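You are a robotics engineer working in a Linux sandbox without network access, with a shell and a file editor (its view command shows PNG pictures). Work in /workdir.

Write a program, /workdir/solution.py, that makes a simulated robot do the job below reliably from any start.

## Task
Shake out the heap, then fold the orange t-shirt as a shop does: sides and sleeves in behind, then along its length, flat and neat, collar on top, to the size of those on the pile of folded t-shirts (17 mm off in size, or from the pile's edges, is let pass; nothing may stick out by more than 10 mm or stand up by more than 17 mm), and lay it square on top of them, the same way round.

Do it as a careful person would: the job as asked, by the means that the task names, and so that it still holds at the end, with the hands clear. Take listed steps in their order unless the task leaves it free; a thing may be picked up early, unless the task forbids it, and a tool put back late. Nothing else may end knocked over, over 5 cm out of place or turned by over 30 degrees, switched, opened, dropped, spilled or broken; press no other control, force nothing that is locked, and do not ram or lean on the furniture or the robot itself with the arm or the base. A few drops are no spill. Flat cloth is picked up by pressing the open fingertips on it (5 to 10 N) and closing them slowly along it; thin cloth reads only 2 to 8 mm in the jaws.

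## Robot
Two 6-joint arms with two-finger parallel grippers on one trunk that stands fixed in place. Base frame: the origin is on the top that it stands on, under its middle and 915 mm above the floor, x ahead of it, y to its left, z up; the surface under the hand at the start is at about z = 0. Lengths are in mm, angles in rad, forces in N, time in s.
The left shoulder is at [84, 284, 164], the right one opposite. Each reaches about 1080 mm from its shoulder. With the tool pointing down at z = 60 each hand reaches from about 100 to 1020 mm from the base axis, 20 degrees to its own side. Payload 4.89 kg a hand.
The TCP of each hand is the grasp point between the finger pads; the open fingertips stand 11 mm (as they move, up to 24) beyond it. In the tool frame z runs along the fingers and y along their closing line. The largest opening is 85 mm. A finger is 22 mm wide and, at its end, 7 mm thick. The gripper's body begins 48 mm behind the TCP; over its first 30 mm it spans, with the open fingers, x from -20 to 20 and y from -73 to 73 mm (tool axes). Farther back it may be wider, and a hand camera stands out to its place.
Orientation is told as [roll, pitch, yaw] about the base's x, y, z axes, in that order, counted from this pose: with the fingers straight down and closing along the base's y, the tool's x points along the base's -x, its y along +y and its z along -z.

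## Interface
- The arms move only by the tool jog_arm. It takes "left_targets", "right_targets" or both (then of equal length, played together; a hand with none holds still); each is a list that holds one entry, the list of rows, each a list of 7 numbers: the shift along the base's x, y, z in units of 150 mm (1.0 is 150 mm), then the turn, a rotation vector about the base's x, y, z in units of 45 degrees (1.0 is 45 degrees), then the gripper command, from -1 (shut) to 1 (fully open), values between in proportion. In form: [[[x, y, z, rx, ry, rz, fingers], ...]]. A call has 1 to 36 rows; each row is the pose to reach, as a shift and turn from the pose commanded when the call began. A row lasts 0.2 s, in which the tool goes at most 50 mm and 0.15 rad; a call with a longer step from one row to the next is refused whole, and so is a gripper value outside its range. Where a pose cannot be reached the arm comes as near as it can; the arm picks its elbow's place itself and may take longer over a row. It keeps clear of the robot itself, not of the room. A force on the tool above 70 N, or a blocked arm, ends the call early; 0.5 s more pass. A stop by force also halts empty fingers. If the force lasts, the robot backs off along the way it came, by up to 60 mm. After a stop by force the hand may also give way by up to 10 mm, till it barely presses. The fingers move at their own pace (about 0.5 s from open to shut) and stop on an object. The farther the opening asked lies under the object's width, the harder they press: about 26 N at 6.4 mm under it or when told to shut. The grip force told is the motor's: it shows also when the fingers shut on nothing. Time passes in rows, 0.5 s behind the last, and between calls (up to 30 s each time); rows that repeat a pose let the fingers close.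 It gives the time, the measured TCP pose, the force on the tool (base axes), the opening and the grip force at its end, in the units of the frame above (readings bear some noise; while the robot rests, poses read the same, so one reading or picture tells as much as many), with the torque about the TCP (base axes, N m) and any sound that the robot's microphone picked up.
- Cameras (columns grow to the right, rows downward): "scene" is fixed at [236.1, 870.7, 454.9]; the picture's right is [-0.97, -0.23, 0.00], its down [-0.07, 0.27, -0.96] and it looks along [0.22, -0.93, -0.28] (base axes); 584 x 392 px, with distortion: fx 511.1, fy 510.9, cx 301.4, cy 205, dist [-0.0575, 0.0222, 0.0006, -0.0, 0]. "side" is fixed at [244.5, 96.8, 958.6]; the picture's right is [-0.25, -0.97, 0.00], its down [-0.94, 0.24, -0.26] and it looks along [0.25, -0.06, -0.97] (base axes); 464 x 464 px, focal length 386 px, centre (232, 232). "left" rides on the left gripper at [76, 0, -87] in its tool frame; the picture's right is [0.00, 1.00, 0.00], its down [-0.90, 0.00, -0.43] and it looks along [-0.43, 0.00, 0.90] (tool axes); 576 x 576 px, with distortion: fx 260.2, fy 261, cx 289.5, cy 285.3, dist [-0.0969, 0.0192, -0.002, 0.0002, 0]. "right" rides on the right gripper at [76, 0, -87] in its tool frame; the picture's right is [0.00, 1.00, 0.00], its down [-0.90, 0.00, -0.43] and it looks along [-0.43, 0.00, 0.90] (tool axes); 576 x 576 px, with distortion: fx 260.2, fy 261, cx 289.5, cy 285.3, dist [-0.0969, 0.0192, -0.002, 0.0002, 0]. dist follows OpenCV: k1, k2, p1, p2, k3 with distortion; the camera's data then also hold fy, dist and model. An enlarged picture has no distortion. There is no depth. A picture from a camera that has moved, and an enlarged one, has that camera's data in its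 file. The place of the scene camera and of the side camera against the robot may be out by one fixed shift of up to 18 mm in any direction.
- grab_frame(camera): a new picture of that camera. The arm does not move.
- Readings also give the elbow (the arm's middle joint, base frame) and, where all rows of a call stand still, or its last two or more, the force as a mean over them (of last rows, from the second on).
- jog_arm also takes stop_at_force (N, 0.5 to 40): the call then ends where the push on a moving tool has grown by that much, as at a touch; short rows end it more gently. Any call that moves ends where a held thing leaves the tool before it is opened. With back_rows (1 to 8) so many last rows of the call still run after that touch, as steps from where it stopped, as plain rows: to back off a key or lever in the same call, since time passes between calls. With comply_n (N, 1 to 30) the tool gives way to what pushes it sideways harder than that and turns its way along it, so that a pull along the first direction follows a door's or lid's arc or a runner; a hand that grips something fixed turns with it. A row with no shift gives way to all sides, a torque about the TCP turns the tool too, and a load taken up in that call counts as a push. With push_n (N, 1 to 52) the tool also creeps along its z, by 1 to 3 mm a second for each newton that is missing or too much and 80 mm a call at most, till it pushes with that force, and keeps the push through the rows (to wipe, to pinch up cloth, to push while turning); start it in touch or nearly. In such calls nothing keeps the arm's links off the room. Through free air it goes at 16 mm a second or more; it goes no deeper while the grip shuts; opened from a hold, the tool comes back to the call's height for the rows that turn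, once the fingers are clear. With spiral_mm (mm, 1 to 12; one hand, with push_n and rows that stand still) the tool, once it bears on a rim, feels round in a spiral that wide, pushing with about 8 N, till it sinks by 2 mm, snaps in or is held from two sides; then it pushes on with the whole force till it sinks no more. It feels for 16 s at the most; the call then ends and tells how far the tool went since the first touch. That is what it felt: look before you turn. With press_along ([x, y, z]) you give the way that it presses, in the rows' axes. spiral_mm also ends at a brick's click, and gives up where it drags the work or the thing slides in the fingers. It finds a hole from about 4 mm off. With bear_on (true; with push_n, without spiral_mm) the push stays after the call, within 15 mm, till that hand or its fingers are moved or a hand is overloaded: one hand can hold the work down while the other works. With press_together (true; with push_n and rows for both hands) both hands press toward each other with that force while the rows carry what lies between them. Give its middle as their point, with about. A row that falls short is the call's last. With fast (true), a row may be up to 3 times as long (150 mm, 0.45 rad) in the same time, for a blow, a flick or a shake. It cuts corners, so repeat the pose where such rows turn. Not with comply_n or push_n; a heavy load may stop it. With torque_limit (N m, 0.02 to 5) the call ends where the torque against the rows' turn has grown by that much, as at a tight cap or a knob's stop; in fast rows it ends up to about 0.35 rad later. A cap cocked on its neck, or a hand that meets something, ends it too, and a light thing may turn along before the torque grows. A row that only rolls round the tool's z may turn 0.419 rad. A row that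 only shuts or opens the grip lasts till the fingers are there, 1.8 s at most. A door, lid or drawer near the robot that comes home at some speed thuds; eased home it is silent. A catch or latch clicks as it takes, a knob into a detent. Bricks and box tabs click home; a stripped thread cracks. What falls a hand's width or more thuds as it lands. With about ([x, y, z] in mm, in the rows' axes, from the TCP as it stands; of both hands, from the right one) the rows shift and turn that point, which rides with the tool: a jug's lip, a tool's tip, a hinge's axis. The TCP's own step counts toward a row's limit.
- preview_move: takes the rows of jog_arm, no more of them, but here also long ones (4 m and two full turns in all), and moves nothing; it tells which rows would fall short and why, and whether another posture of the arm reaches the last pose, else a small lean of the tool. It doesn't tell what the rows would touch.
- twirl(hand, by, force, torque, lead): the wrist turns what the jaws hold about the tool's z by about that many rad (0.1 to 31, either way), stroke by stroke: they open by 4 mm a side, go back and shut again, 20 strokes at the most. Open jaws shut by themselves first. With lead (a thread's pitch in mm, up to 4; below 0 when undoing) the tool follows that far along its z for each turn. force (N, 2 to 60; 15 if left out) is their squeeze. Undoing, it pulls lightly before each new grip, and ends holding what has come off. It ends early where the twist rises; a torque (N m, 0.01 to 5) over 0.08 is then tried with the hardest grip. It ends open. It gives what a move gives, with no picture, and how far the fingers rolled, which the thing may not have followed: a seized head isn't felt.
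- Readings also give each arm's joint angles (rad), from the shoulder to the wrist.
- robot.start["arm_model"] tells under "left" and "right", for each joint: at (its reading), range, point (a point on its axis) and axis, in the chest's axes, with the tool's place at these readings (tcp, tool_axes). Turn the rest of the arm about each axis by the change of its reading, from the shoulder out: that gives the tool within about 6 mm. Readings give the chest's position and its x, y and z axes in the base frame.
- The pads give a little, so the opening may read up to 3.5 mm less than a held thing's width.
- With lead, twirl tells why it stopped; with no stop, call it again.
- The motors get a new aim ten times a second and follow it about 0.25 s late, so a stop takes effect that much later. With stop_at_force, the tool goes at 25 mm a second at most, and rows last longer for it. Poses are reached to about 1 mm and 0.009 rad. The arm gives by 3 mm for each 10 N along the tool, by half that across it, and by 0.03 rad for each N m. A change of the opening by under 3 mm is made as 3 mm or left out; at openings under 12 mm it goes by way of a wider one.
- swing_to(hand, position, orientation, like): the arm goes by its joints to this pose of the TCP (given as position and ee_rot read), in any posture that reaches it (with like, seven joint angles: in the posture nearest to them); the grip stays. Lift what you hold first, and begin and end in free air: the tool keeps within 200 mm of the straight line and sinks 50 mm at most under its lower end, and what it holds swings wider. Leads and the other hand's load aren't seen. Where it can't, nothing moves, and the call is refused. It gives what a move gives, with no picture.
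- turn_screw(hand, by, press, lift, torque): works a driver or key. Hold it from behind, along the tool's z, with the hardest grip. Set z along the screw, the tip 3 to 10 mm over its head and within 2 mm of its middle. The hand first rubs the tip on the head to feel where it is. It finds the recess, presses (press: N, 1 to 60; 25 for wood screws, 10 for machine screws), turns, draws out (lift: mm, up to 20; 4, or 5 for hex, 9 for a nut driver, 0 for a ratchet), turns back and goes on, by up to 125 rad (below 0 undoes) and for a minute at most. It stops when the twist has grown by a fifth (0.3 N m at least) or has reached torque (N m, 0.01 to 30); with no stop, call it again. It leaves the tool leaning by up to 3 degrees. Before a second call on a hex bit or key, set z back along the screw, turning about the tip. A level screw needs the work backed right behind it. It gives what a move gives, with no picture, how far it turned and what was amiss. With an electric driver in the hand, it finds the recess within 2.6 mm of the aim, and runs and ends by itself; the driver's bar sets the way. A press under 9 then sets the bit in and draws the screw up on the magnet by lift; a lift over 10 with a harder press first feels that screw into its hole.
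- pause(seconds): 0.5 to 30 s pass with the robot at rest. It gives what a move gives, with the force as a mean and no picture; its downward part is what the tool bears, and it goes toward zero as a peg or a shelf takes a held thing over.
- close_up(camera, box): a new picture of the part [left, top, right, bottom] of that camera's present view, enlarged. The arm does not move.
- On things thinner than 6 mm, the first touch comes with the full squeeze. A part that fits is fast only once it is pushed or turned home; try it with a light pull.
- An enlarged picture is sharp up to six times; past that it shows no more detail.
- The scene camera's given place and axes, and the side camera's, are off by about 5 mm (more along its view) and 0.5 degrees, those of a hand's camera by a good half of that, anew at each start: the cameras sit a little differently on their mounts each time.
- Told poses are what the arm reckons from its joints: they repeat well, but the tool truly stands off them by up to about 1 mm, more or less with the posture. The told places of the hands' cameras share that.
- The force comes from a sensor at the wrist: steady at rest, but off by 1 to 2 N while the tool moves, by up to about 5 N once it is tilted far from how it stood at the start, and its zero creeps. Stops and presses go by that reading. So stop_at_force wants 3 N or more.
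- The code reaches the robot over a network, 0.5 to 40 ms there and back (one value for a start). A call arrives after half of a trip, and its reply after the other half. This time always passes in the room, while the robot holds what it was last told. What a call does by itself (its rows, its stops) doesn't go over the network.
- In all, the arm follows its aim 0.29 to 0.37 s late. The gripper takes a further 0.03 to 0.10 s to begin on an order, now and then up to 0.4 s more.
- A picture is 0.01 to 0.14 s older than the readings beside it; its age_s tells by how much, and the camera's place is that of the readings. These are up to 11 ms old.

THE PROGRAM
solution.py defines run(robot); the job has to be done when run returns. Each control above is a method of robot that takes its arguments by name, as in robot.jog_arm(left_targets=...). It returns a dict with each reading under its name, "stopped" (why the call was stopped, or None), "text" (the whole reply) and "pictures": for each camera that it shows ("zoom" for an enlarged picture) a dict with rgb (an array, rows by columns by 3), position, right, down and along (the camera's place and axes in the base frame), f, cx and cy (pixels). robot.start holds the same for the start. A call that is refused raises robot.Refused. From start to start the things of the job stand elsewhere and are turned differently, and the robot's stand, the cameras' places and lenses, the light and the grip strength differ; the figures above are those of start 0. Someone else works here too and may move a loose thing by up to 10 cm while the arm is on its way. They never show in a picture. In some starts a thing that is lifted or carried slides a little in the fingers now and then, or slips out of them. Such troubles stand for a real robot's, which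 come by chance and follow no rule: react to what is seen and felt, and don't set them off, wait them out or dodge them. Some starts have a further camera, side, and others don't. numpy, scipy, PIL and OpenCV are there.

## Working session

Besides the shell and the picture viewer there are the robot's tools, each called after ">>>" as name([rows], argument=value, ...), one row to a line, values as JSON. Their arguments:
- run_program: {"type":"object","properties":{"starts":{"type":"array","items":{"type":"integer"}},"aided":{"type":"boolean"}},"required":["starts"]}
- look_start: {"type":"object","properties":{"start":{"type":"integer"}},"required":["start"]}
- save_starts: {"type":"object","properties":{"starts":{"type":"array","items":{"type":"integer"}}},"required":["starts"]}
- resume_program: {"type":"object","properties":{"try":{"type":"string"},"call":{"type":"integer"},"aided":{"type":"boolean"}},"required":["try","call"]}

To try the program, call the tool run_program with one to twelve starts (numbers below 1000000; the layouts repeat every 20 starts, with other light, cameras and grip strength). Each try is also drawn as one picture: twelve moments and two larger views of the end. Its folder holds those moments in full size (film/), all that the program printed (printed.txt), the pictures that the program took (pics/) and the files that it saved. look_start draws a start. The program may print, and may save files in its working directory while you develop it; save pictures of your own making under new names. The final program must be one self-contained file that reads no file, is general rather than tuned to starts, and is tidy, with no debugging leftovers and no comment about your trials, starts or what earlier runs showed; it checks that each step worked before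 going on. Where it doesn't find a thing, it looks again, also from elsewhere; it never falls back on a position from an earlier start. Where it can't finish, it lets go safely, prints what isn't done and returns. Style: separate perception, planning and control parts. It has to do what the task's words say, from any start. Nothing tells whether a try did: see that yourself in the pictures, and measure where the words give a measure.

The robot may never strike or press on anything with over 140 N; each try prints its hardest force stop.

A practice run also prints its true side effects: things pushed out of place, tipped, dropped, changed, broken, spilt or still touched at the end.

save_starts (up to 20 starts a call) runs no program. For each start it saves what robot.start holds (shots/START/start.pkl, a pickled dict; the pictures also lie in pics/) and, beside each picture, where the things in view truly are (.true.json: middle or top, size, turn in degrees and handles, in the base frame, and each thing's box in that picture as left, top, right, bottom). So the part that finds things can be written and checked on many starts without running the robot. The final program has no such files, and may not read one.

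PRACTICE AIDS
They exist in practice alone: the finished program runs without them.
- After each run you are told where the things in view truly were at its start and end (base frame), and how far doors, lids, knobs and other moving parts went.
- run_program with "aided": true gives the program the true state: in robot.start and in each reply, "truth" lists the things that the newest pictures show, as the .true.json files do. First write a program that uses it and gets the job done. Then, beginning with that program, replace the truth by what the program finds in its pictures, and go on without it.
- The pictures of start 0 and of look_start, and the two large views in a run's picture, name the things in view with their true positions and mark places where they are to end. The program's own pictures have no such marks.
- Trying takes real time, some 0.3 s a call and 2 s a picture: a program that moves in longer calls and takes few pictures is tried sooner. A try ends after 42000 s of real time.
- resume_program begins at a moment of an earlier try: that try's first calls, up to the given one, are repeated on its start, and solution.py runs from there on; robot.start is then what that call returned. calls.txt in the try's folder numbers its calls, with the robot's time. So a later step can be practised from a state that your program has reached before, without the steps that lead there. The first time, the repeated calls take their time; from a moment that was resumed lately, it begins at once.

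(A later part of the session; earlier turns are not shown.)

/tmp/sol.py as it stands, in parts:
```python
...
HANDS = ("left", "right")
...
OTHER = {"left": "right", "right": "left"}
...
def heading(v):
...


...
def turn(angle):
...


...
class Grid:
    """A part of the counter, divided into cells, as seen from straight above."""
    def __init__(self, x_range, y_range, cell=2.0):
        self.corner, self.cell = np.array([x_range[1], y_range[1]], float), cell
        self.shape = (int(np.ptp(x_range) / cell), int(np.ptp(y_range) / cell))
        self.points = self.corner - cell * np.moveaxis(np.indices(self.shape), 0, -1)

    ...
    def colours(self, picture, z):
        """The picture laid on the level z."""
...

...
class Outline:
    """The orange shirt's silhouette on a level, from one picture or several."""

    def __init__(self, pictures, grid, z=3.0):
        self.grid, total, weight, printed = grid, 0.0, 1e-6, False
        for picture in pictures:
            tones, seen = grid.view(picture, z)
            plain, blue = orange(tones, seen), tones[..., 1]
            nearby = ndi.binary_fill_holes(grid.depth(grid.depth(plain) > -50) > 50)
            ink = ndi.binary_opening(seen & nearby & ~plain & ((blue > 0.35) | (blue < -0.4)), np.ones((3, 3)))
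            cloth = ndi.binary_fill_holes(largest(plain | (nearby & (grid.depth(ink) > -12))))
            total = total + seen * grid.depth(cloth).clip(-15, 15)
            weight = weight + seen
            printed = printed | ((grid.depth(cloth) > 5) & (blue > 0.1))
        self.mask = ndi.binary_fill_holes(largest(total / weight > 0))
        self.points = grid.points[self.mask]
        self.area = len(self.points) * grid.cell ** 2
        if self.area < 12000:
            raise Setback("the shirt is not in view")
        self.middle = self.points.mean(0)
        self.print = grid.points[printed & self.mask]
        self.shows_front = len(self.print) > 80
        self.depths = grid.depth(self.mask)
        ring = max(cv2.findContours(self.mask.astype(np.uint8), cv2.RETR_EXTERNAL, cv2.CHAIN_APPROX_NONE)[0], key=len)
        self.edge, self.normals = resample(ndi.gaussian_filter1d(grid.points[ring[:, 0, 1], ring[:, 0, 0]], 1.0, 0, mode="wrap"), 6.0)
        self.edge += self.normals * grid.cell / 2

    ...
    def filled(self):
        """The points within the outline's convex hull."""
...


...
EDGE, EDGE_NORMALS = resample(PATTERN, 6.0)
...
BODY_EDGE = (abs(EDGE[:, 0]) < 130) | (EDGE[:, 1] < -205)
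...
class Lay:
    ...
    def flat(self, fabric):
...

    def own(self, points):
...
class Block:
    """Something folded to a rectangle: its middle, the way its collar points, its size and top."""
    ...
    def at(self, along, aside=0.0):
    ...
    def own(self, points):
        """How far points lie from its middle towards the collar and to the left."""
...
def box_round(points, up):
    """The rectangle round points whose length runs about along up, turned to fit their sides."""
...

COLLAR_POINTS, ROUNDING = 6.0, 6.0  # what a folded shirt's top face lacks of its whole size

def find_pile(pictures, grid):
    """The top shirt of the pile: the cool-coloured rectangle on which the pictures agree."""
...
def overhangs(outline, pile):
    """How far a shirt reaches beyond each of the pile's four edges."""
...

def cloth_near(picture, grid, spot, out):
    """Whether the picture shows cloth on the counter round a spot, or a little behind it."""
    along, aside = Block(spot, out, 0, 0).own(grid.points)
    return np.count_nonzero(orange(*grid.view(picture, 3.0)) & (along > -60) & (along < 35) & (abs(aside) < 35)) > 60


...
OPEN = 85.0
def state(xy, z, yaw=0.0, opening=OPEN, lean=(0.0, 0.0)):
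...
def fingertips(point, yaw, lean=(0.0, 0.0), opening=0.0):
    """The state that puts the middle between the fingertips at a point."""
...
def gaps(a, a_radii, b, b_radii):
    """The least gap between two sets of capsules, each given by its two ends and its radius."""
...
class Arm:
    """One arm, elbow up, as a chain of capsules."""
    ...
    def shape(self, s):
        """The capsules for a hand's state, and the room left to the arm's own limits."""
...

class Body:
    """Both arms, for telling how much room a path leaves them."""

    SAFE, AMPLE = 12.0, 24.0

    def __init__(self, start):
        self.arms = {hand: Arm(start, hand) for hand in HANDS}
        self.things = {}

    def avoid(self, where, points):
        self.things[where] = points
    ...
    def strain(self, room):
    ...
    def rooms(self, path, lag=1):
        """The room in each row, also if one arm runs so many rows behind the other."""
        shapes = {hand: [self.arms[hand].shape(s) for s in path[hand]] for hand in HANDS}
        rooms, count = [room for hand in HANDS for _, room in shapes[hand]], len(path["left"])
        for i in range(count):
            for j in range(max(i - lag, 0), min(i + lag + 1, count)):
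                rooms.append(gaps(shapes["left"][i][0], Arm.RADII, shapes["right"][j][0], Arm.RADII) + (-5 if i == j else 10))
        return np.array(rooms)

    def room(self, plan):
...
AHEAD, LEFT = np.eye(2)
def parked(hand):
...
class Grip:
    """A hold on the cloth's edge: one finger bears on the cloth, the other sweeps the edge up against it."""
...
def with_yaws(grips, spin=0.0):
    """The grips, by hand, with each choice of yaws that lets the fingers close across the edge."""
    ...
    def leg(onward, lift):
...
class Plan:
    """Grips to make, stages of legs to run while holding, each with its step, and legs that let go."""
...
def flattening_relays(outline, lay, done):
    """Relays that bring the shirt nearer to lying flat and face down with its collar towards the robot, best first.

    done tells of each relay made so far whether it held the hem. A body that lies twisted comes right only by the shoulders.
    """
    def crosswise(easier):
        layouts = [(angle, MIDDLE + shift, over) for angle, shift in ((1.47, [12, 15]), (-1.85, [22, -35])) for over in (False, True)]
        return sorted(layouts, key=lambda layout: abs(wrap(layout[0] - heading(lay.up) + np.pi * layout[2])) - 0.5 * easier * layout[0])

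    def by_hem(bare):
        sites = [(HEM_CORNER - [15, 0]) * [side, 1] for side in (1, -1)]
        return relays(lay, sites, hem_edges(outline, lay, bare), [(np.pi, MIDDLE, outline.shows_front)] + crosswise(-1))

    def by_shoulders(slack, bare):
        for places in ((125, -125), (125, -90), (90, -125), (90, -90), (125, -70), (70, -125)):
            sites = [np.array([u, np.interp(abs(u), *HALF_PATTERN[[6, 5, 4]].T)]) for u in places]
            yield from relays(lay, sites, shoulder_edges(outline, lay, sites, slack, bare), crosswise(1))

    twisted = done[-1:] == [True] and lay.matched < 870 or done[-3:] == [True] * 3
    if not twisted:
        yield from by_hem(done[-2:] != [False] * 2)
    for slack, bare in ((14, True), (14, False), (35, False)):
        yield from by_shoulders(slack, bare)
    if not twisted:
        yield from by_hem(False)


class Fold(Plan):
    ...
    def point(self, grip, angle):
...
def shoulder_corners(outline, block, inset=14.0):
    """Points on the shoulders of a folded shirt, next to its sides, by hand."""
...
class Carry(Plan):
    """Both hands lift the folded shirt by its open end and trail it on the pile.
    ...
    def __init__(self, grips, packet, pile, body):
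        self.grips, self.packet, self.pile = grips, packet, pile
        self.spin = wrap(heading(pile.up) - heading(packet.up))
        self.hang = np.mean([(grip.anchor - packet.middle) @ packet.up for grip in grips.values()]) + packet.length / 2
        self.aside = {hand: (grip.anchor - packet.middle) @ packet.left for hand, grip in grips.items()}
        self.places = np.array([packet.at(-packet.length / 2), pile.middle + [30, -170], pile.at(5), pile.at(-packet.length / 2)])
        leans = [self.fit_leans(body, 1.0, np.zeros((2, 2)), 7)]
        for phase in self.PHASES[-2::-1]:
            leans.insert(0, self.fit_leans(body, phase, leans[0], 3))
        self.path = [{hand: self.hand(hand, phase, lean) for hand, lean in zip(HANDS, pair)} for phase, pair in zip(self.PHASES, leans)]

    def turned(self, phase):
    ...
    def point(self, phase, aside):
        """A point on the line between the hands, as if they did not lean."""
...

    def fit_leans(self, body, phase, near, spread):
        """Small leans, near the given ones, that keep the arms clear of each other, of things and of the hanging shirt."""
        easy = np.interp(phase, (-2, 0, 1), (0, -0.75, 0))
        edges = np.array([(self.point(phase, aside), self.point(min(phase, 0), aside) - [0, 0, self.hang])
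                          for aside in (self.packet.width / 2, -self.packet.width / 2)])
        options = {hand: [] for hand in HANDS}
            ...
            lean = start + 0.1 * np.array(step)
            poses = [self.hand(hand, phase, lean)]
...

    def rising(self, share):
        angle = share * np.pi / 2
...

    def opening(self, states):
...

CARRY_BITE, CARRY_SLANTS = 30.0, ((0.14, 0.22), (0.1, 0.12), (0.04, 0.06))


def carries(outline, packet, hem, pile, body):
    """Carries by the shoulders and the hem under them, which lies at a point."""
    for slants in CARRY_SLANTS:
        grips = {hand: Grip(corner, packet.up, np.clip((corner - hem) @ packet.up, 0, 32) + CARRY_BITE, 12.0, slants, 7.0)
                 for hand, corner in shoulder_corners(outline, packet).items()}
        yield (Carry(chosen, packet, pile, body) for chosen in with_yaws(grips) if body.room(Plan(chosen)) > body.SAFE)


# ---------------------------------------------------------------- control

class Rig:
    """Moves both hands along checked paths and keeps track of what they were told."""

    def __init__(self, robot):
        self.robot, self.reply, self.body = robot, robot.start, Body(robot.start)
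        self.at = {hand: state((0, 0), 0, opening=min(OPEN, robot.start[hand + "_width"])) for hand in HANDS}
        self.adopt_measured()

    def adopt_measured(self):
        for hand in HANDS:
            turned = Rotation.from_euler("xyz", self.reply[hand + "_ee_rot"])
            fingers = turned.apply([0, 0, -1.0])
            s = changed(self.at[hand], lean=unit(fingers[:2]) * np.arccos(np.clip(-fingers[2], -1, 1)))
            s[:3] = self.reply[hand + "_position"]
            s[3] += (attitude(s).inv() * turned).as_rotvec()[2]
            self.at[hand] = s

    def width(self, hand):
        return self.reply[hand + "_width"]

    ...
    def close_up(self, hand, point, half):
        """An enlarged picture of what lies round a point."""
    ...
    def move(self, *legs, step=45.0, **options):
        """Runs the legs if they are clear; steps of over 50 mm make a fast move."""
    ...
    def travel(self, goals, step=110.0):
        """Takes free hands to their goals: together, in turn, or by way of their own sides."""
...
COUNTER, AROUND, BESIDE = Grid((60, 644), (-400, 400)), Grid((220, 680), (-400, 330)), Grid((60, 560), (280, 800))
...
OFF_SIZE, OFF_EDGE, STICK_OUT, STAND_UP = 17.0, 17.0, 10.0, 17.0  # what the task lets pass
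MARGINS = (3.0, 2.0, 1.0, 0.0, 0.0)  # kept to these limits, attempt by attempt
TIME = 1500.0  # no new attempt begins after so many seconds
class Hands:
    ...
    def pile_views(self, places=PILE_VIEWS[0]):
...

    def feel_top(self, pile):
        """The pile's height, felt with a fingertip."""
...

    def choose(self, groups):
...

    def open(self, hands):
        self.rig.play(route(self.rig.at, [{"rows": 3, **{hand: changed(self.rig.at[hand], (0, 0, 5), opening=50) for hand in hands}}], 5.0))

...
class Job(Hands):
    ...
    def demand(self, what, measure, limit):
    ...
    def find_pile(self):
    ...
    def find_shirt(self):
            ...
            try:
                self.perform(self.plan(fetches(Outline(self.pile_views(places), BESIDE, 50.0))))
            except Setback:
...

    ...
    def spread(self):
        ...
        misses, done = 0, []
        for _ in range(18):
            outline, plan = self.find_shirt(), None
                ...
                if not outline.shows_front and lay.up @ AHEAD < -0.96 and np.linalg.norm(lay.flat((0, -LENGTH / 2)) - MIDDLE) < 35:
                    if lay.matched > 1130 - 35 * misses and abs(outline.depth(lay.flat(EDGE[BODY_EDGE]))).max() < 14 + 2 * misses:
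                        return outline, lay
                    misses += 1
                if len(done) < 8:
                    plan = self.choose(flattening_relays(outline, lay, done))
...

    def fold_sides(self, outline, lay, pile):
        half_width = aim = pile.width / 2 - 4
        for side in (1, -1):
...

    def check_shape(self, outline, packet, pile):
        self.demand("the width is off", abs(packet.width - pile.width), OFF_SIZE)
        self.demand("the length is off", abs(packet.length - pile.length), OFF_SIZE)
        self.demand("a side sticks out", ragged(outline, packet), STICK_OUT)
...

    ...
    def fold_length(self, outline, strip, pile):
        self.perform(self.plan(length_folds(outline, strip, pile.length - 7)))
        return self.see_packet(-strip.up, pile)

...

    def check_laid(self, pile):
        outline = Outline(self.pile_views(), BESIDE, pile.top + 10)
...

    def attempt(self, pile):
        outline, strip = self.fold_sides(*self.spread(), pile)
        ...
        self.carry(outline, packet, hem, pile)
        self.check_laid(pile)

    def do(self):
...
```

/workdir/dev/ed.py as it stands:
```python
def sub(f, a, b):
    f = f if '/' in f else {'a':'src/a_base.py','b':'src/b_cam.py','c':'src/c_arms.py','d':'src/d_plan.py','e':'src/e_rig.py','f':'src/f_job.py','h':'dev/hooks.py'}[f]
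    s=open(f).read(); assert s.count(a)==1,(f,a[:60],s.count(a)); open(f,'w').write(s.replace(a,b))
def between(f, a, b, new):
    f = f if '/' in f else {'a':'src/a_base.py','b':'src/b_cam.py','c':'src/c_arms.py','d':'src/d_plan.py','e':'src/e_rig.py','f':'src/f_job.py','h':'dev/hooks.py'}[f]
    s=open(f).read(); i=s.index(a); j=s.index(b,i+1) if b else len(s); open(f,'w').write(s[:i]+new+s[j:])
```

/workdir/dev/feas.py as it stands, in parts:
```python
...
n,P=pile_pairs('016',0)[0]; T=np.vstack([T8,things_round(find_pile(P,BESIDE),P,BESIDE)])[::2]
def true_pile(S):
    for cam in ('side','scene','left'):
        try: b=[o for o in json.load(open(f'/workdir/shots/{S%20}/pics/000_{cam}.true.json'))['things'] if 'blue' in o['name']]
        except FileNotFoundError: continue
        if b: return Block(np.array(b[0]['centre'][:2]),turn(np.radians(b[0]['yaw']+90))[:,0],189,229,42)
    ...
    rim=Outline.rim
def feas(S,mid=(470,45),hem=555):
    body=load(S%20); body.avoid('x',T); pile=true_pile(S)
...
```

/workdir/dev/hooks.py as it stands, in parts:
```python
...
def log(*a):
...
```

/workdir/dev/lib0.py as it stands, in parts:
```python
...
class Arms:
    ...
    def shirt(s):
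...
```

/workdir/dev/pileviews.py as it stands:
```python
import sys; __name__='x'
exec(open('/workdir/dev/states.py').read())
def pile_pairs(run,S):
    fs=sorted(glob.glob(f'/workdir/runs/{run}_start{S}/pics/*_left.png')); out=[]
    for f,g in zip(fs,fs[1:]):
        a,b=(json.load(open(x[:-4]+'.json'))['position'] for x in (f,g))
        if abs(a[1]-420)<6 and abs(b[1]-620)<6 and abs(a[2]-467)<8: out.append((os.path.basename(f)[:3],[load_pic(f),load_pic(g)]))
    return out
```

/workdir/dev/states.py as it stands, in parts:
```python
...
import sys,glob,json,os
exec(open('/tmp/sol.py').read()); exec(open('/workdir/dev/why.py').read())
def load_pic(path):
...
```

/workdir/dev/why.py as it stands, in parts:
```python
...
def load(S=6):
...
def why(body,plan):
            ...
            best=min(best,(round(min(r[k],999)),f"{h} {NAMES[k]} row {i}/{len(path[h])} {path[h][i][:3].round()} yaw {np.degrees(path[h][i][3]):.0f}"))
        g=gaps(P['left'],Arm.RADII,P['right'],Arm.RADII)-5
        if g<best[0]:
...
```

```bash
cd /workdir && python3 dev/rel3.py 6 'runs/019_start*/packet*.pkl' | tr '\n' ';'
```

```text
s20/packet1 T35.0 m40 md30;s22/packet1 T42.0 m44 md30;s23/packet1 T47.0 m40 md24;s25/packet1 T39.0 m38 md24;s27/packet1 T36.0 m44 md32;s31/packet1 T48.0 m52 md32;s32/packet1 T38.0 m42 md32;s34/packet1 T42.0 m39 md26;s36/packet1 T39.0 m40 md28;s37/packet1 T38.0 m38 md27;s38/packet1 T37.0 m36 md24;s39/packet1 T39.0 m42 md27;Traceback (most recent call last):
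  File "/workdir/dev/rel3.py", line 14, in <module>
    cv2.imwrite('/tmp/m.png',np.vstack([np.hstack(ims[i:i+n]) for i in range(0,len(ims),n)]))
                                        ~~~~~~~~~^^^^^^^^^^^^
    return _nx.concatenate(arrs, 1, dtype=dtype, casting=casting)
           ~~~~~~~~~~~~~~~^^^^^^^^^^^^^^^^^^^^^^^^^^^^^^^^^^^^^^^
ValueError: all the input array dimensions except for the concatenation axis must match exactly, but along dimension 0, the array at index 0 has size 560 and the array at index 2 has size 558
```

View /tmp/m.png

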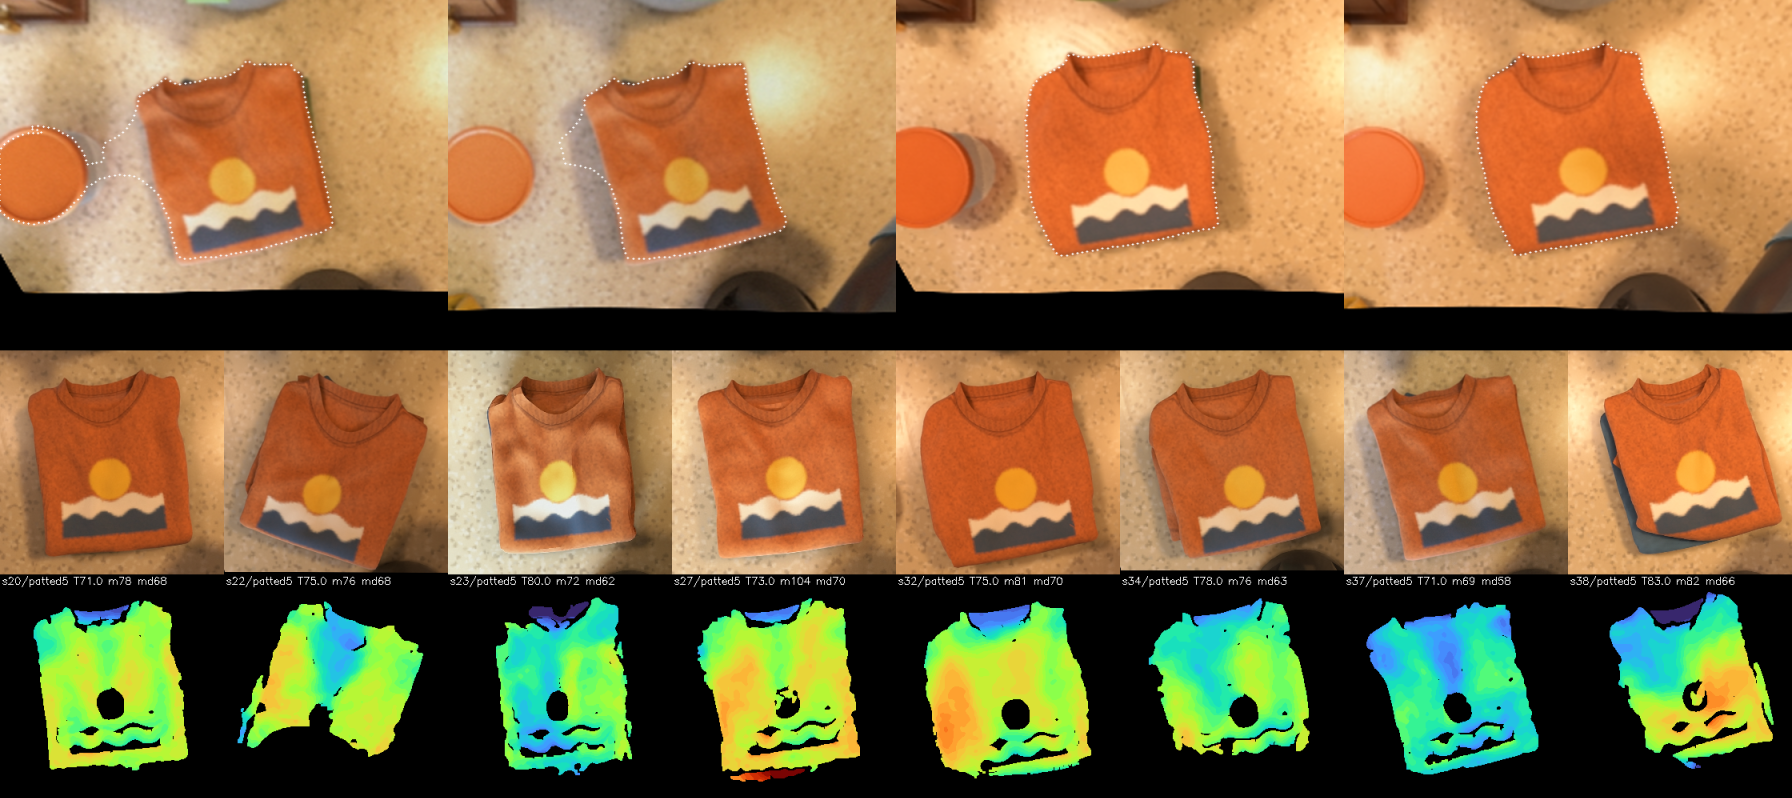

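```bash
cd /workdir && python3 - <<'E'
exec(open('/workdir/dev/ed.py').read())
sub('b','self.shape = (int(np.ptp(x_range) / cell), int(np.ptp(y_range) / cell))','self.shape = (round(np.ptp(x_range) / cell), round(np.ptp(y_range) / cell))')
E
cat src/*.py > /tmp/sol.py; python3 dev/rel3.py 6 'runs/019_start*/packet*.pkl' >/dev/null
```

```text
(no output)
```

View /tmp/m.png

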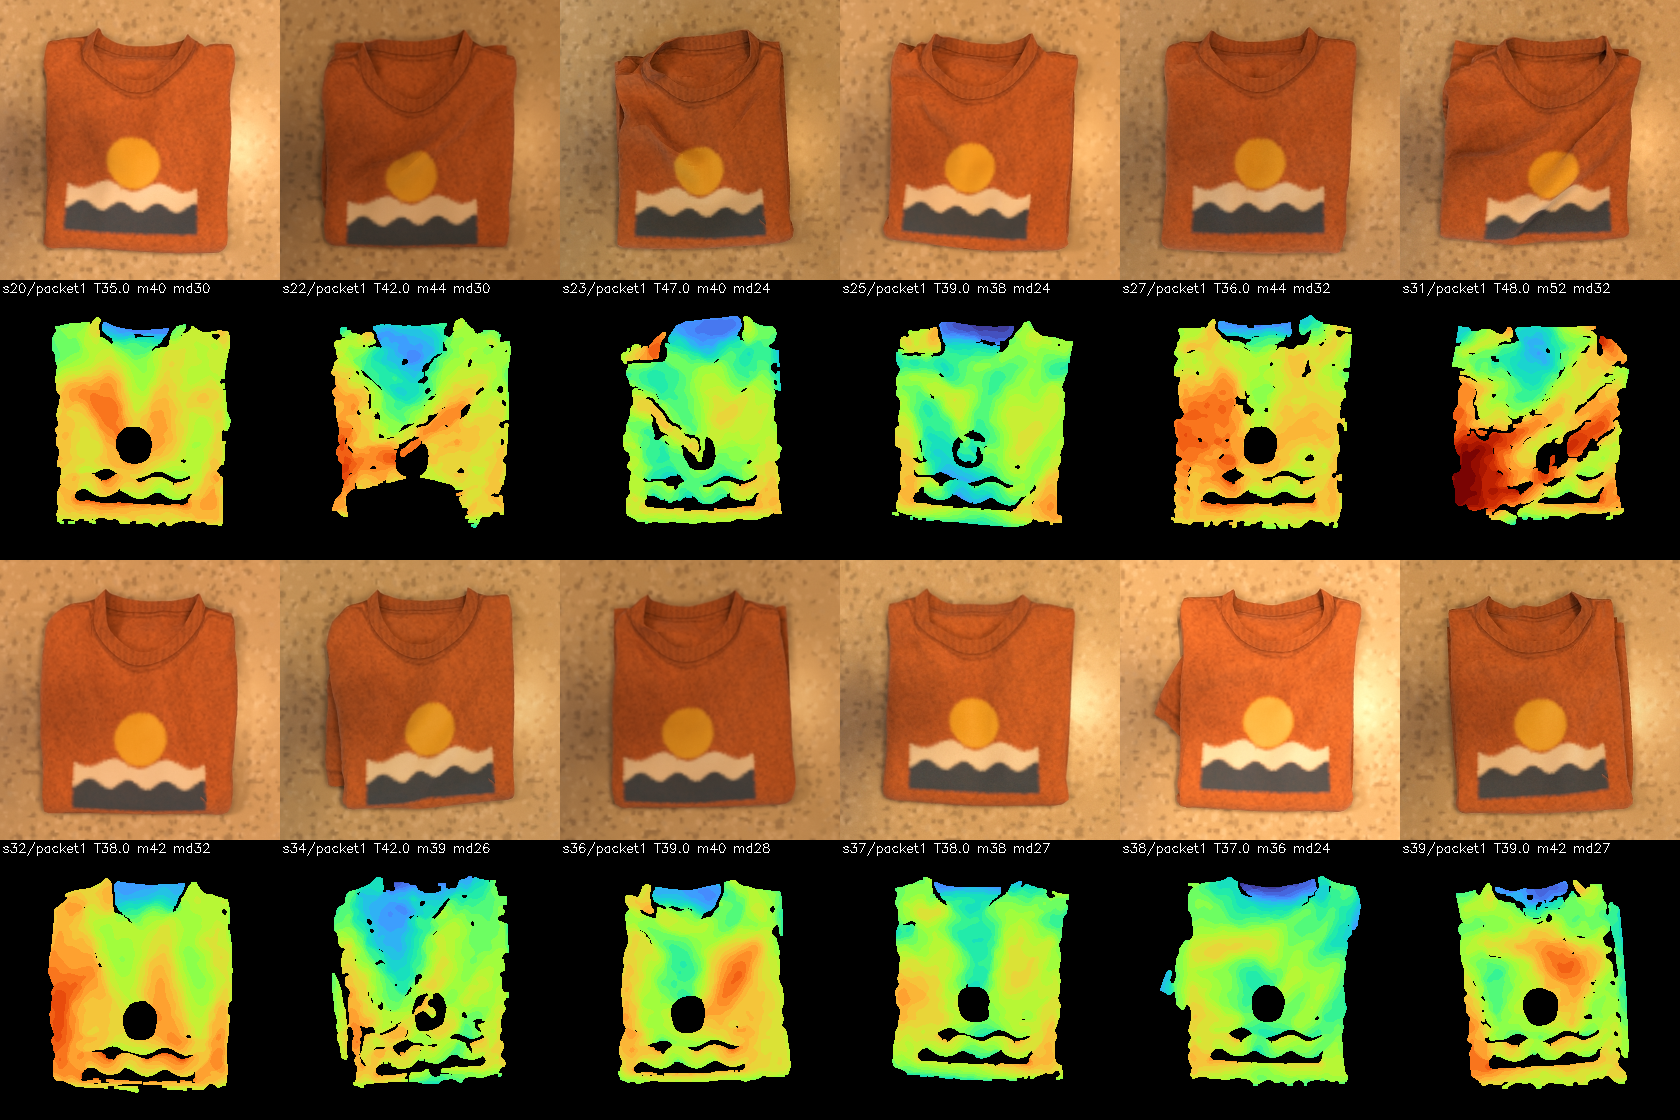

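```bash
cd /workdir && python3 - <<'E'
import json,glob
f=sorted(glob.glob('runs/019_start20/pics/*.true.json')); print(len(f))
T=json.load(open(f[-1] if f else 'shots/0/pics/000_side.true.json'))['things']
for o in T:
    if 't-shirt' in o['name']: print(o)
E
python3 - <<'E'
exec(open('/workdir/dev/replan.py').read())
for S in (20,22,23,25,27,31,32,34,37,38):
    T=open(f'/workdir/runs/019_start{S}/log.txt').read(); t=T[T.index(' laid '):]
    hull=np.array(eval(re.search(r'hull (\[\[.*?\]\])',t)[1]))[:,:2]; pl=eval(re.search(r'piles (.*)',t)[1]); c,a,_=[p for p in pl if p[0][2]>20][0]
    tp=Block(np.array(c[:2]),turn(np.radians(a))[:,0],189,229); al,asd=tp.own(hull)
    n,P=pile_pairs('019',S)[1]; pile=find_pile(P,BESIDE)
    print(S,re.search(r'laid [^\n]*',t)[0],'| pile err',np.round(tp.own(pile.middle),1),round(pile.width),round(pile.length),'| true corners al',(al).round(),'as',asd.round())
E
```

```text
0
{'name': 'orange t-shirt', 'centre': [358.0, 80.0, 35.0], 'corners': [[451.0, 79.0, 7.0], [367.0, 184.0, 7.0], [238.0, 74.0, 11.0], [330.0, -26.0, 2.0]], 'top_z': 117.0, 'own_corners': [[402.0, 73.0, 1.0], [352.0, 53.0, 2.0], [242.0, 70.0, 1.0], [398.0, 138.0, 1.0]], 'lies_open': 0.18, 'neck': [329.0, 81.0, 56.0], 'box': [182, 253, 270, 339]}
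{'name': 'folded blue t-shirt', 'centre': [299.0, 514.0, 31.0], 'size': [189.0, 229.0, 21.0], 'yaw': -85.0, 'tilt': 0, 'foot_top_z': [21.0, 42.0], 'box': [0, 308, 93, 422]}
{'name': 'folded green t-shirt', 'centre': [304.0, 513.0, 10.0], 'size': [189.0, 229.0, 21.0], 'yaw': -86.0, 'tilt': 0, 'foot_top_z': [-2.0, 22.0], 'box': [38, 310, 97, 419]}
20 laid 193 x 229 r3 d13 o[0,1,6,3] 0 | pile err [ 0.2 -0.4] 185 226 | true corners al [  99.   98. -107. -105.] as [-84.  96.  89. -89.]
22 laid 199 x 221 r4 d20 o[-9,1,8,9] 1 | pile err [ 0.6 -0.8] 185 226 | true corners al [  92. -103. -106.   93.] as [ 84.  93. -91. -85.]
23 laid 176 x 219 r4 d19 o[-1,-10,-5,0] -2 | pile err [-0.3  3.1] 184 227 | true corners al [  96.   94. -103.  -95.] as [-89.  73.  87. -84.]
25 laid 194 x 227 r5 d21 o[3,-4,1,9] -1 | pile err [-1.6 -2.7] 185 227 | true corners al [  97. -102. -101.   92.] as [  89.   86. -101.  -89.]
27 laid 192 x 229 r4 d15 o[3,-3,7,4] 1 | pile err [-3.8  2.7] 185 227 | true corners al [  99.   90. -111. -109.] as [-83.  99.  94. -84.]
31 laid 194 x 213 r3 d18 o[-11,-5,2,8] 0 | pile err [-1.7  1.8] 186 227 | true corners al [  85. -102.  -96.   83.] as [ 84.  88. -96. -97.]
32 laid 209 x 232 r3 d34 o[-6,5,19,10] 1 | pile err [-1.7  2.5] 185 230 | true corners al [  91.   81. -119.  -99.] as [ -89.   90.   82. -100.]
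34 laid 193 x 226 r3 d22 o[-4,-1,8,8] 4 | pile err [-2.4  1. ] 187 231 | true corners al [ 97.  86. -89. -95.] as [-83.  86.  92. -97.]
37 laid 228 x 223 r49 d16 o[-9,-9,49,6] 4 | pile err [-0.7  3.1] 191 235 | true corners al [  97.   91. -107.  -98.] as [-81. 103.  92. -95.]
38 laid 185 x 228 r6 d19 o[0,-7,-11,20] 3 | pile err [2.6 0. ] 185 226 | true corners al [101.  99. -68. -96.] as [ -90.   74.   72. -106.]
```

```bash
cd /workdir && python3 - <<'E'
exec(open('/workdir/dev/ed.py').read())
# perception
sub('b','''    """The orange shirt's silhouette on a level, from one picture or several."""

    def __init__(self, pictures, grid, z=3.0):''','''    """The orange shirt's silhouette on a level, from one picture or several. Its print may bridge gaps of twice that much."""

    def __init__(self, pictures, grid, z=3.0, bridge=50.0):''')
sub('b','grid.depth(grid.depth(plain) > -50) > 50)','grid.depth(grid.depth(plain) > -bridge) > bridge)')
sub('b','COLLAR_POINTS, ROUNDING = 6.0, 6.0','COLLAR_POINTS, ROUNDING = 6.0, 7.5')
sub('b','def cloth_near(','''class Relief:
    """How far the top of a folded shirt stands over its middle height: the levels on which close pictures of its weave agree."""

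    def __init__(self, pictures, block, base):
        self.grid = Grid(*(block.middle[:, None] + [-140, 140]), 1.0)
        levels = base + np.arange(3, 58, 1.5)
        scores = np.array([self.agreement(pictures, z) for z in levels])
        heights = ndi.median_filter(levels[scores.argmax(0)], 5)
        along, aside = block.own(self.grid.points)
        inside = (abs(along) < block.length / 2 - 8) & (abs(aside) < block.width / 2 - 6)
        labels, _ = ndi.label(ndi.binary_opening(inside & (scores.max(0) > 0.3) & (ndi.morphological_gradient(heights, 3) < 3.1), np.ones((3, 3))))
        known = (labels > 0) & (np.bincount(labels.ravel()) > 500)[labels]
        self.share = known.sum() / inside.sum()
        self.rise = np.where(known, heights - np.median(heights[known]), 0) if known.any() else 0.0 * heights

    def agreement(self, pictures, z):
        def blurred(image, sigma):
            return cv2.GaussianBlur(image, (0, 0), sigma)

        textures = []
        for picture in pictures:
            light = np.log(self.grid.colours(picture, z).sum(-1, dtype=np.float32) + 10)
            detail = blurred(light, 0.8) - blurred(light, 3.0)
            textures.append(detail / np.sqrt(blurred(detail ** 2, 3.0) + 1e-5))
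        return blurred(np.min([blurred(a * b, 2.0) for a, b in itertools.combinations(textures, 2)], 0), 2.5)

    def bumps(self, least):
        """The spots that rise more than that, highest first."""
        rise = self.rise.copy()
        while rise.max() > least:
            spot = self.grid.points[rise == rise.max()][0]
            near = np.linalg.norm(self.grid.points - spot, axis=-1) < 45
            yield self.grid.points[near & (rise > rise.max() - 2)].mean(0)
            rise[near] = 0


def cloth_near(''')
# clearances
sub('c','''class Body:
    """Both arms, for telling how much room a path leaves them."""
''','''def apart(a, b):
    """The gap between two arms' capsules; the robot wants more of it round the shoulders and upper arms."""
    radii = Arm.RADII + np.r_[0, 18, 14, np.zeros(8)]
    return gaps(a, radii, b, radii)


class Body:
    """Both arms, for telling how much room a path leaves them."""
''')
sub('c','gaps(shapes["left"][i][0], Arm.RADII, shapes["right"][j][0], Arm.RADII) + (-5','apart(shapes["left"][i][0], shapes["right"][j][0]) + (-5')
sub('d','''        leans = [self.fit_leans(body, 1.0, np.zeros((2, 2)), 7)]
        for phase in self.PHASES[-2::-1]:
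            leans.insert(0, self.fit_leans(body, phase, leans[0], 3))
        self.path = [{hand: self.hand(hand, phase, lean) for hand, lean in zip(HANDS, pair)} for phase, pair in zip(self.PHASES, leans)]
''','''        self.path = []
        for phase in self.PHASES[::-1]:
            self.path.insert(0, self.leaning(body, phase, *self.path[:1]))
''')
between('d','    def fit_leans(','    def rising(','''    def leaning(self, body, phase, following=None):
        """Both hands at a phase, leaning just enough to keep the arms clear of each other, of things and of the hanging shirt."""
        easy, spread = np.interp(phase, (-2, 0, 1), (0, -0.75, 0)), 3 if following else 8
        edges = np.array([(self.point(phase, aside), self.point(min(phase, 0), aside) - [0, 0, self.hang])
                          for aside in (self.packet.width / 2, -self.packet.width / 2)])
        options = {hand: [] for hand in HANDS}
        for hand in HANDS:
            near = following[hand][4:6] @ turn(heading(self.pile.up)) if following else 0.0
            other = following and body.arms[OTHER[hand]].shape(following[OTHER[hand]])[0]
            for step in itertools.product(range(-spread, spread + 1), repeat=2):
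                lean = near + 0.1 * np.array(step)
                pose = self.hand(hand, phase, lean)
                releasing = [] if following else [leg[hand] for leg in self.opening({hand: pose})]
                shapes, rooms = zip(*map(body.arms[hand].shape, [pose] + releasing))
                brush = min(gaps(shapes[0][:3], Arm.RADII[:3], edges, 15.0), 0)
                cost = (lean - (easy, 0)) ** 2 @ (1, 2) + 0.005 * np.dot(step, step) + body.strain(min(rooms)) + brush ** 2 / 300
                options[hand].append((cost + (body.strain(apart(shapes[0], other) + 8) if following else 0), pose, shapes))
        best, least = None, np.inf
        for left, right in sorted(itertools.product(*options.values()), key=lambda pair: pair[0][0] + pair[1][0])[:1500]:
            if left[0] + right[0] > least:
                break
            cost = left[0] + right[0] + body.strain(min(map(apart, left[2][::2], right[2][::2])))
            if cost < least:
                best, least = {"left": left[1], "right": right[1]}, cost
        return best

''')
between('d','CARRY_BITE, CARRY_SLANTS =',None,'''def carries(outline, packet, hem, pile, body):
    """Carries by the shoulders and the hem under them, which lies at a point. Deeper bites keep the hands off the pile's far end."""
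    corners = shoulder_corners(outline, packet)
    for depth in (30.0, 42.0, 56.0):
        bites = {hand: min(depth + np.clip((corner - hem) @ packet.up, 0, 32), OPEN - 12) for hand, corner in corners.items()}
        for slants in ((0.14, 0.22), (0.1, 0.12), (0.04, 0.06)):
            grips = {hand: Grip(corner, packet.up, bites[hand], 12.0, slants, 7.0) for hand, corner in corners.items()}
            choices = [chosen for chosen in with_yaws(grips) if body.room(Plan(chosen)) > body.SAFE]
            if choices:
                yield (Carry(chosen, packet, pile, body) for chosen in choices)
                break


class Pat:
    """The left hand presses down a spot of the shirt on the pile."""

    def __init__(self, spot, pile, yaw, lean):
        self.ready, self.above, self.down = (
            {"left": fingertips(np.r_[xy, pile.top + z], yaw, lean, 35.0), "right": parked("right")}
            for xy, z in ((pile.at(30), 160), (spot, 50), (spot, 5)))

    def legs(self):
        return [self.ready, self.above, self.down]


def pats(spot, pile):
    for slant in (0.0, 0.2, 0.4, 0.6):
        yield [Pat(spot, pile, yaw, turn(yaw) @ AHEAD * slant * sign) for sign in (-1, 1) for yaw in (0.0, -0.8, 0.8, -1.6)]
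''')
sub('d','done[-3:] == [True] * 3','done[-6:] == [True] * 6')
# job
sub('f','''    def feel_top(self, pile):''','''    def close_views(self, block, z):
        pictures = []
        for shift in ((150, -70), (150, 70), (50, 0)):
            self.rig.travel({"left": state(block.middle + shift, z + 340), "right": parked("right")})
            pictures.append(self.rig.close_up("left", np.r_[block.middle, z], 170))
        return pictures

    def feel_top(self, pile):''')
sub('f','''    def open(self, hands):''','''    def pat(self, plan):
        self.rig.travel(plan.ready)
        self.rig.move(plan.above)
        self.rig.move(plan.down, step=5.0, stop_at_force=8.0)
        self.rig.move(plan.above, plan.ready)

    def open(self, hands):''')
sub('f','BESIDE, 50.0))))','BESIDE, 50.0, 0.0))))')
sub('f','lay.matched > 1130 - 35 * misses and abs(outline.depth(lay.flat(EDGE[BODY_EDGE]))).max() < 14 + 2 * misses','lay.matched > 1230 - 25 * misses and abs(outline.depth(lay.flat(EDGE[BODY_EDGE]))).max() < 12 + misses')
sub('f','if len(done) < 8:','if len(done) < 11:')
sub('f','for _ in range(18):','for _ in range(24):')
sub('f','pile.width / 2 - 4','pile.width / 2 - 5.5')
sub('f','pile.length - 7','pile.length - 6')
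sub('f','''    def check_shape(self, outline, packet, pile):
        self.demand("the width is off", abs(packet.width - pile.width), OFF_SIZE)
        self.demand("the length is off", abs(packet.length - pile.length), OFF_SIZE)''','''    def check_shape(self, outline, packet, pile, off_size=OFF_SIZE):
        self.demand("the width is off", abs(packet.width - pile.width), off_size)
        self.demand("the length is off", abs(packet.length - pile.length), off_size)''')
between('f','    def check_laid(','    def attempt(','''    def see_laid(self, pile, slack):
        outline = Outline(self.pile_views(), BESIDE, pile.top + 12, 0.0)
        laid = box_round(outline.filled(), pile.up)
        self.check_shape(outline, laid, pile, OFF_SIZE - SIZE_DOUBT + slack)
        self.demand("the shirt sticks out over the pile", overhangs(outline, pile).max(), STICK_OUT + slack)
        self.demand("the shirt is short of the pile's edge", -overhangs(outline, pile).min(), OFF_EDGE - SIZE_DOUBT / 2 + slack)
        return laid

    def press_flat(self, laid, pile):
        """Pats down what stands up, and looks again."""
        for count, least in enumerate((5.0, 8.0, 9.5, 11.0, np.inf)):
            relief = Relief(self.close_views(laid, pile.top + 15), laid, pile.top)
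            plans = [self.choose(pats(spot, pile)) for spot in itertools.islice(relief.bumps(least), 5)]
            if not any(plans):
                break
            for plan in filter(None, plans):
                self.pat(plan)
        self.demand("the shirt stands up", relief.rise.max(), STAND_UP - RISE_DOUBT)

''')
sub('f','        self.check_laid(pile)\n','        self.press_flat(self.see_laid(pile, 3.0), pile)\n        self.see_laid(pile, 0.0)\n')
sub('f','for count, least in enumerate((5.0, 8.0, 9.5, 11.0, np.inf)):','for least in (5.0, 8.0, 9.5, 11.0, np.inf):')
sub('f','MARGINS = (3.0, 2.0, 1.0, 0.0, 0.0)  # kept to these limits, attempt by attempt','SIZE_DOUBT, RISE_DOUBT = 4.0, 3.0  # what the pictures may miss\nMARGINS = (2.0, 1.0, 1.0, 0.0, 0.0, 0.0)  # kept to these limits, attempt by attempt')
sub('dev/feas.py','def feas(S,mid=(470,45),hem=555):','def feas(S,mid=(470,45),hem=570):')
sub('dev/feas.py',"def true_pile(S):\n","def true_pile(S):\n    K={3:(285,518,-84),12:(303,535,-83),14:(259,518,-82),19:(294,524,-115)}\n    if S in K: return Block(np.array(K[S][:2],float),turn(np.radians(K[S][2]+90))[:,0],189,229,42)\n")
sub('dev/why.py',"g=gaps(P['left'],Arm.RADII,P['right'],Arm.RADII)-5","g=apart(P['left'],P['right'])-5")
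E
cat src/*.py > /tmp/sol.py; cat > dev/feasall.py <<'E'
import sys; A=list(map(int,sys.argv[1:])) or range(20)
exec(open('/workdir/dev/feas.py').read())
import time
for S in A:
    t=time.time(); body,pile,p=feas(S); L=p.legs()
    lag=min(apart(body.arms['left'].shape(a['left'])[0],body.arms['right'].shape(b['right'])[0]) for x,y in zip(L,L[1:]) for a,b in ((x,y),(y,x)))
    print(S,pile.middle,round(np.degrees(heading(pile.up))),'room',round(body.room(p)),'lag',round(lag),'open',round(p.grips['left'].opening),[np.degrees(np.r_[p.path[k]["left"][4:6], p.path[k]["right"][4:6]]).round().astype(int).tolist() for k in (7,-1)],why(body,p)[1][:30],round(time.time()-t),flush=True)
E
python3 dev/feasall.py
```

```text
0 [299. 514.] 5 room 26 lag -5 open 42 [[-46, -4, -41, 14], [0, 0, -1, 11]] arms (2, 8) row 18/30 [210. 58 4
1 [306. 584.] 23 room 20 lag -38 open 42 [[-32, -13, -27, 20], [0, 0, 19, 58]] right things row 31/32 [407. 5 9
2 [273. 518.] -19 room 18 lag -1 open 42 [[-31, 17, -49, 17], [-9, -27, -11, 4]] right wrist2 row 17/29 [171. 4 10
3 [285. 518.] 6 room 22 lag -7 open 42 [[-46, 1, -42, 13], [0, 0, -1, 11]] arms (1, 10) row 18/30 [195. 5 10
4 [284. 533.] -13 room 19 lag -18 open 42 [[-43, 16, -42, 21], [4, -7, -4, 7]] arms (6, 7) row 18/30 [222. 62 10
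5 [300. 500.] -10 room 23 lag -1 open 42 [[-39, 7, -39, 13], [14, -20, 1, 6]] arms (2, 6) row 26/30 [378. 57 8
6 [270. 503.] 1 room 18 lag -10 open 42 [[-57, 10, -46, 11], [0, 0, -6, 6]] arms (6, 7) row 17/29 [191. 57 8
7 [305. 506.] 4 room 23 lag -2 open 42 [[-40, -3, -41, 14], [6, 0, 5, 6]] arms (1, 10) row 18/30 [214. 5 14
8 [360. 621.] -4 room 12 lag -39 open 54 [[-40, 3, -26, 36], [-17, 7, 20, 45]] right things row 30/31 [417. 5 21
9 [291. 510.] -6 room 25 lag -14 open 42 [[-39, 10, -39, 16], [11, -7, -5, 6]] right post row 18/30 [197. 434 4
10 [304. 499.] 4 room 25 lag 1 open 42 [[-46, -3, -35, 9], [0, -6, 5, 6]] arms (2, 8) row 18/30 [216. 57 3
11 [283. 502.] -10 room 23 lag -1 open 42 [[-44, 14, -44, 14], [16, -9, -5, 7]] arms (6, 7) row 17/29 [216. 59 10
12 [303. 535.] 7 room 25 lag -12 open 42 [[-40, -5, -37, 19], [0, 0, 4, 12]] right far row 24/30 [361. 456. 3
13 [296. 527.] -16 room 22 lag -17 open 42 [[-37, 17, -41, 24], [6, -20, -4, 7]] left roll row 25/29 [384. 593. 9
14 [259. 518.] 8 room 17 lag -6 open 42 [[-65, 8, -42, 11], [0, 0, -7, 11]] arms (2, 8) row 18/30 [174. 58 10
15 [305. 526.] -2 room 26 lag -19 open 42 [[-40, 1, -39, 19], [6, 0, 0, 11]] right wrist2 row 17/29 [217. 4 4
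16 [275. 532.] 23 room 22 lag -16 open 42 [[-49, -2, -35, 10], [0, 0, 4, 20]] arms (1, 10) row 19/30 [191. 5 11
17 [284. 527.] 11 room 24 lag -7 open 42 [[-47, 3, -38, 16], [0, 0, 3, 12]] arms (2, 6) row 26/30 [338. 62 3
18 [285. 510.] 13 room 23 lag -4 open 42 [[-53, 0, -37, 9], [0, 0, 3, 12]] arms (2, 8) row 18/30 [190. 56 10
19 [294. 524.] -25 room 17 lag 15 open 42 [[-36, 17, -39, 25], [26, -25, -16, 7]] arms (9, 7) row 4/32 [465. 126 11
```

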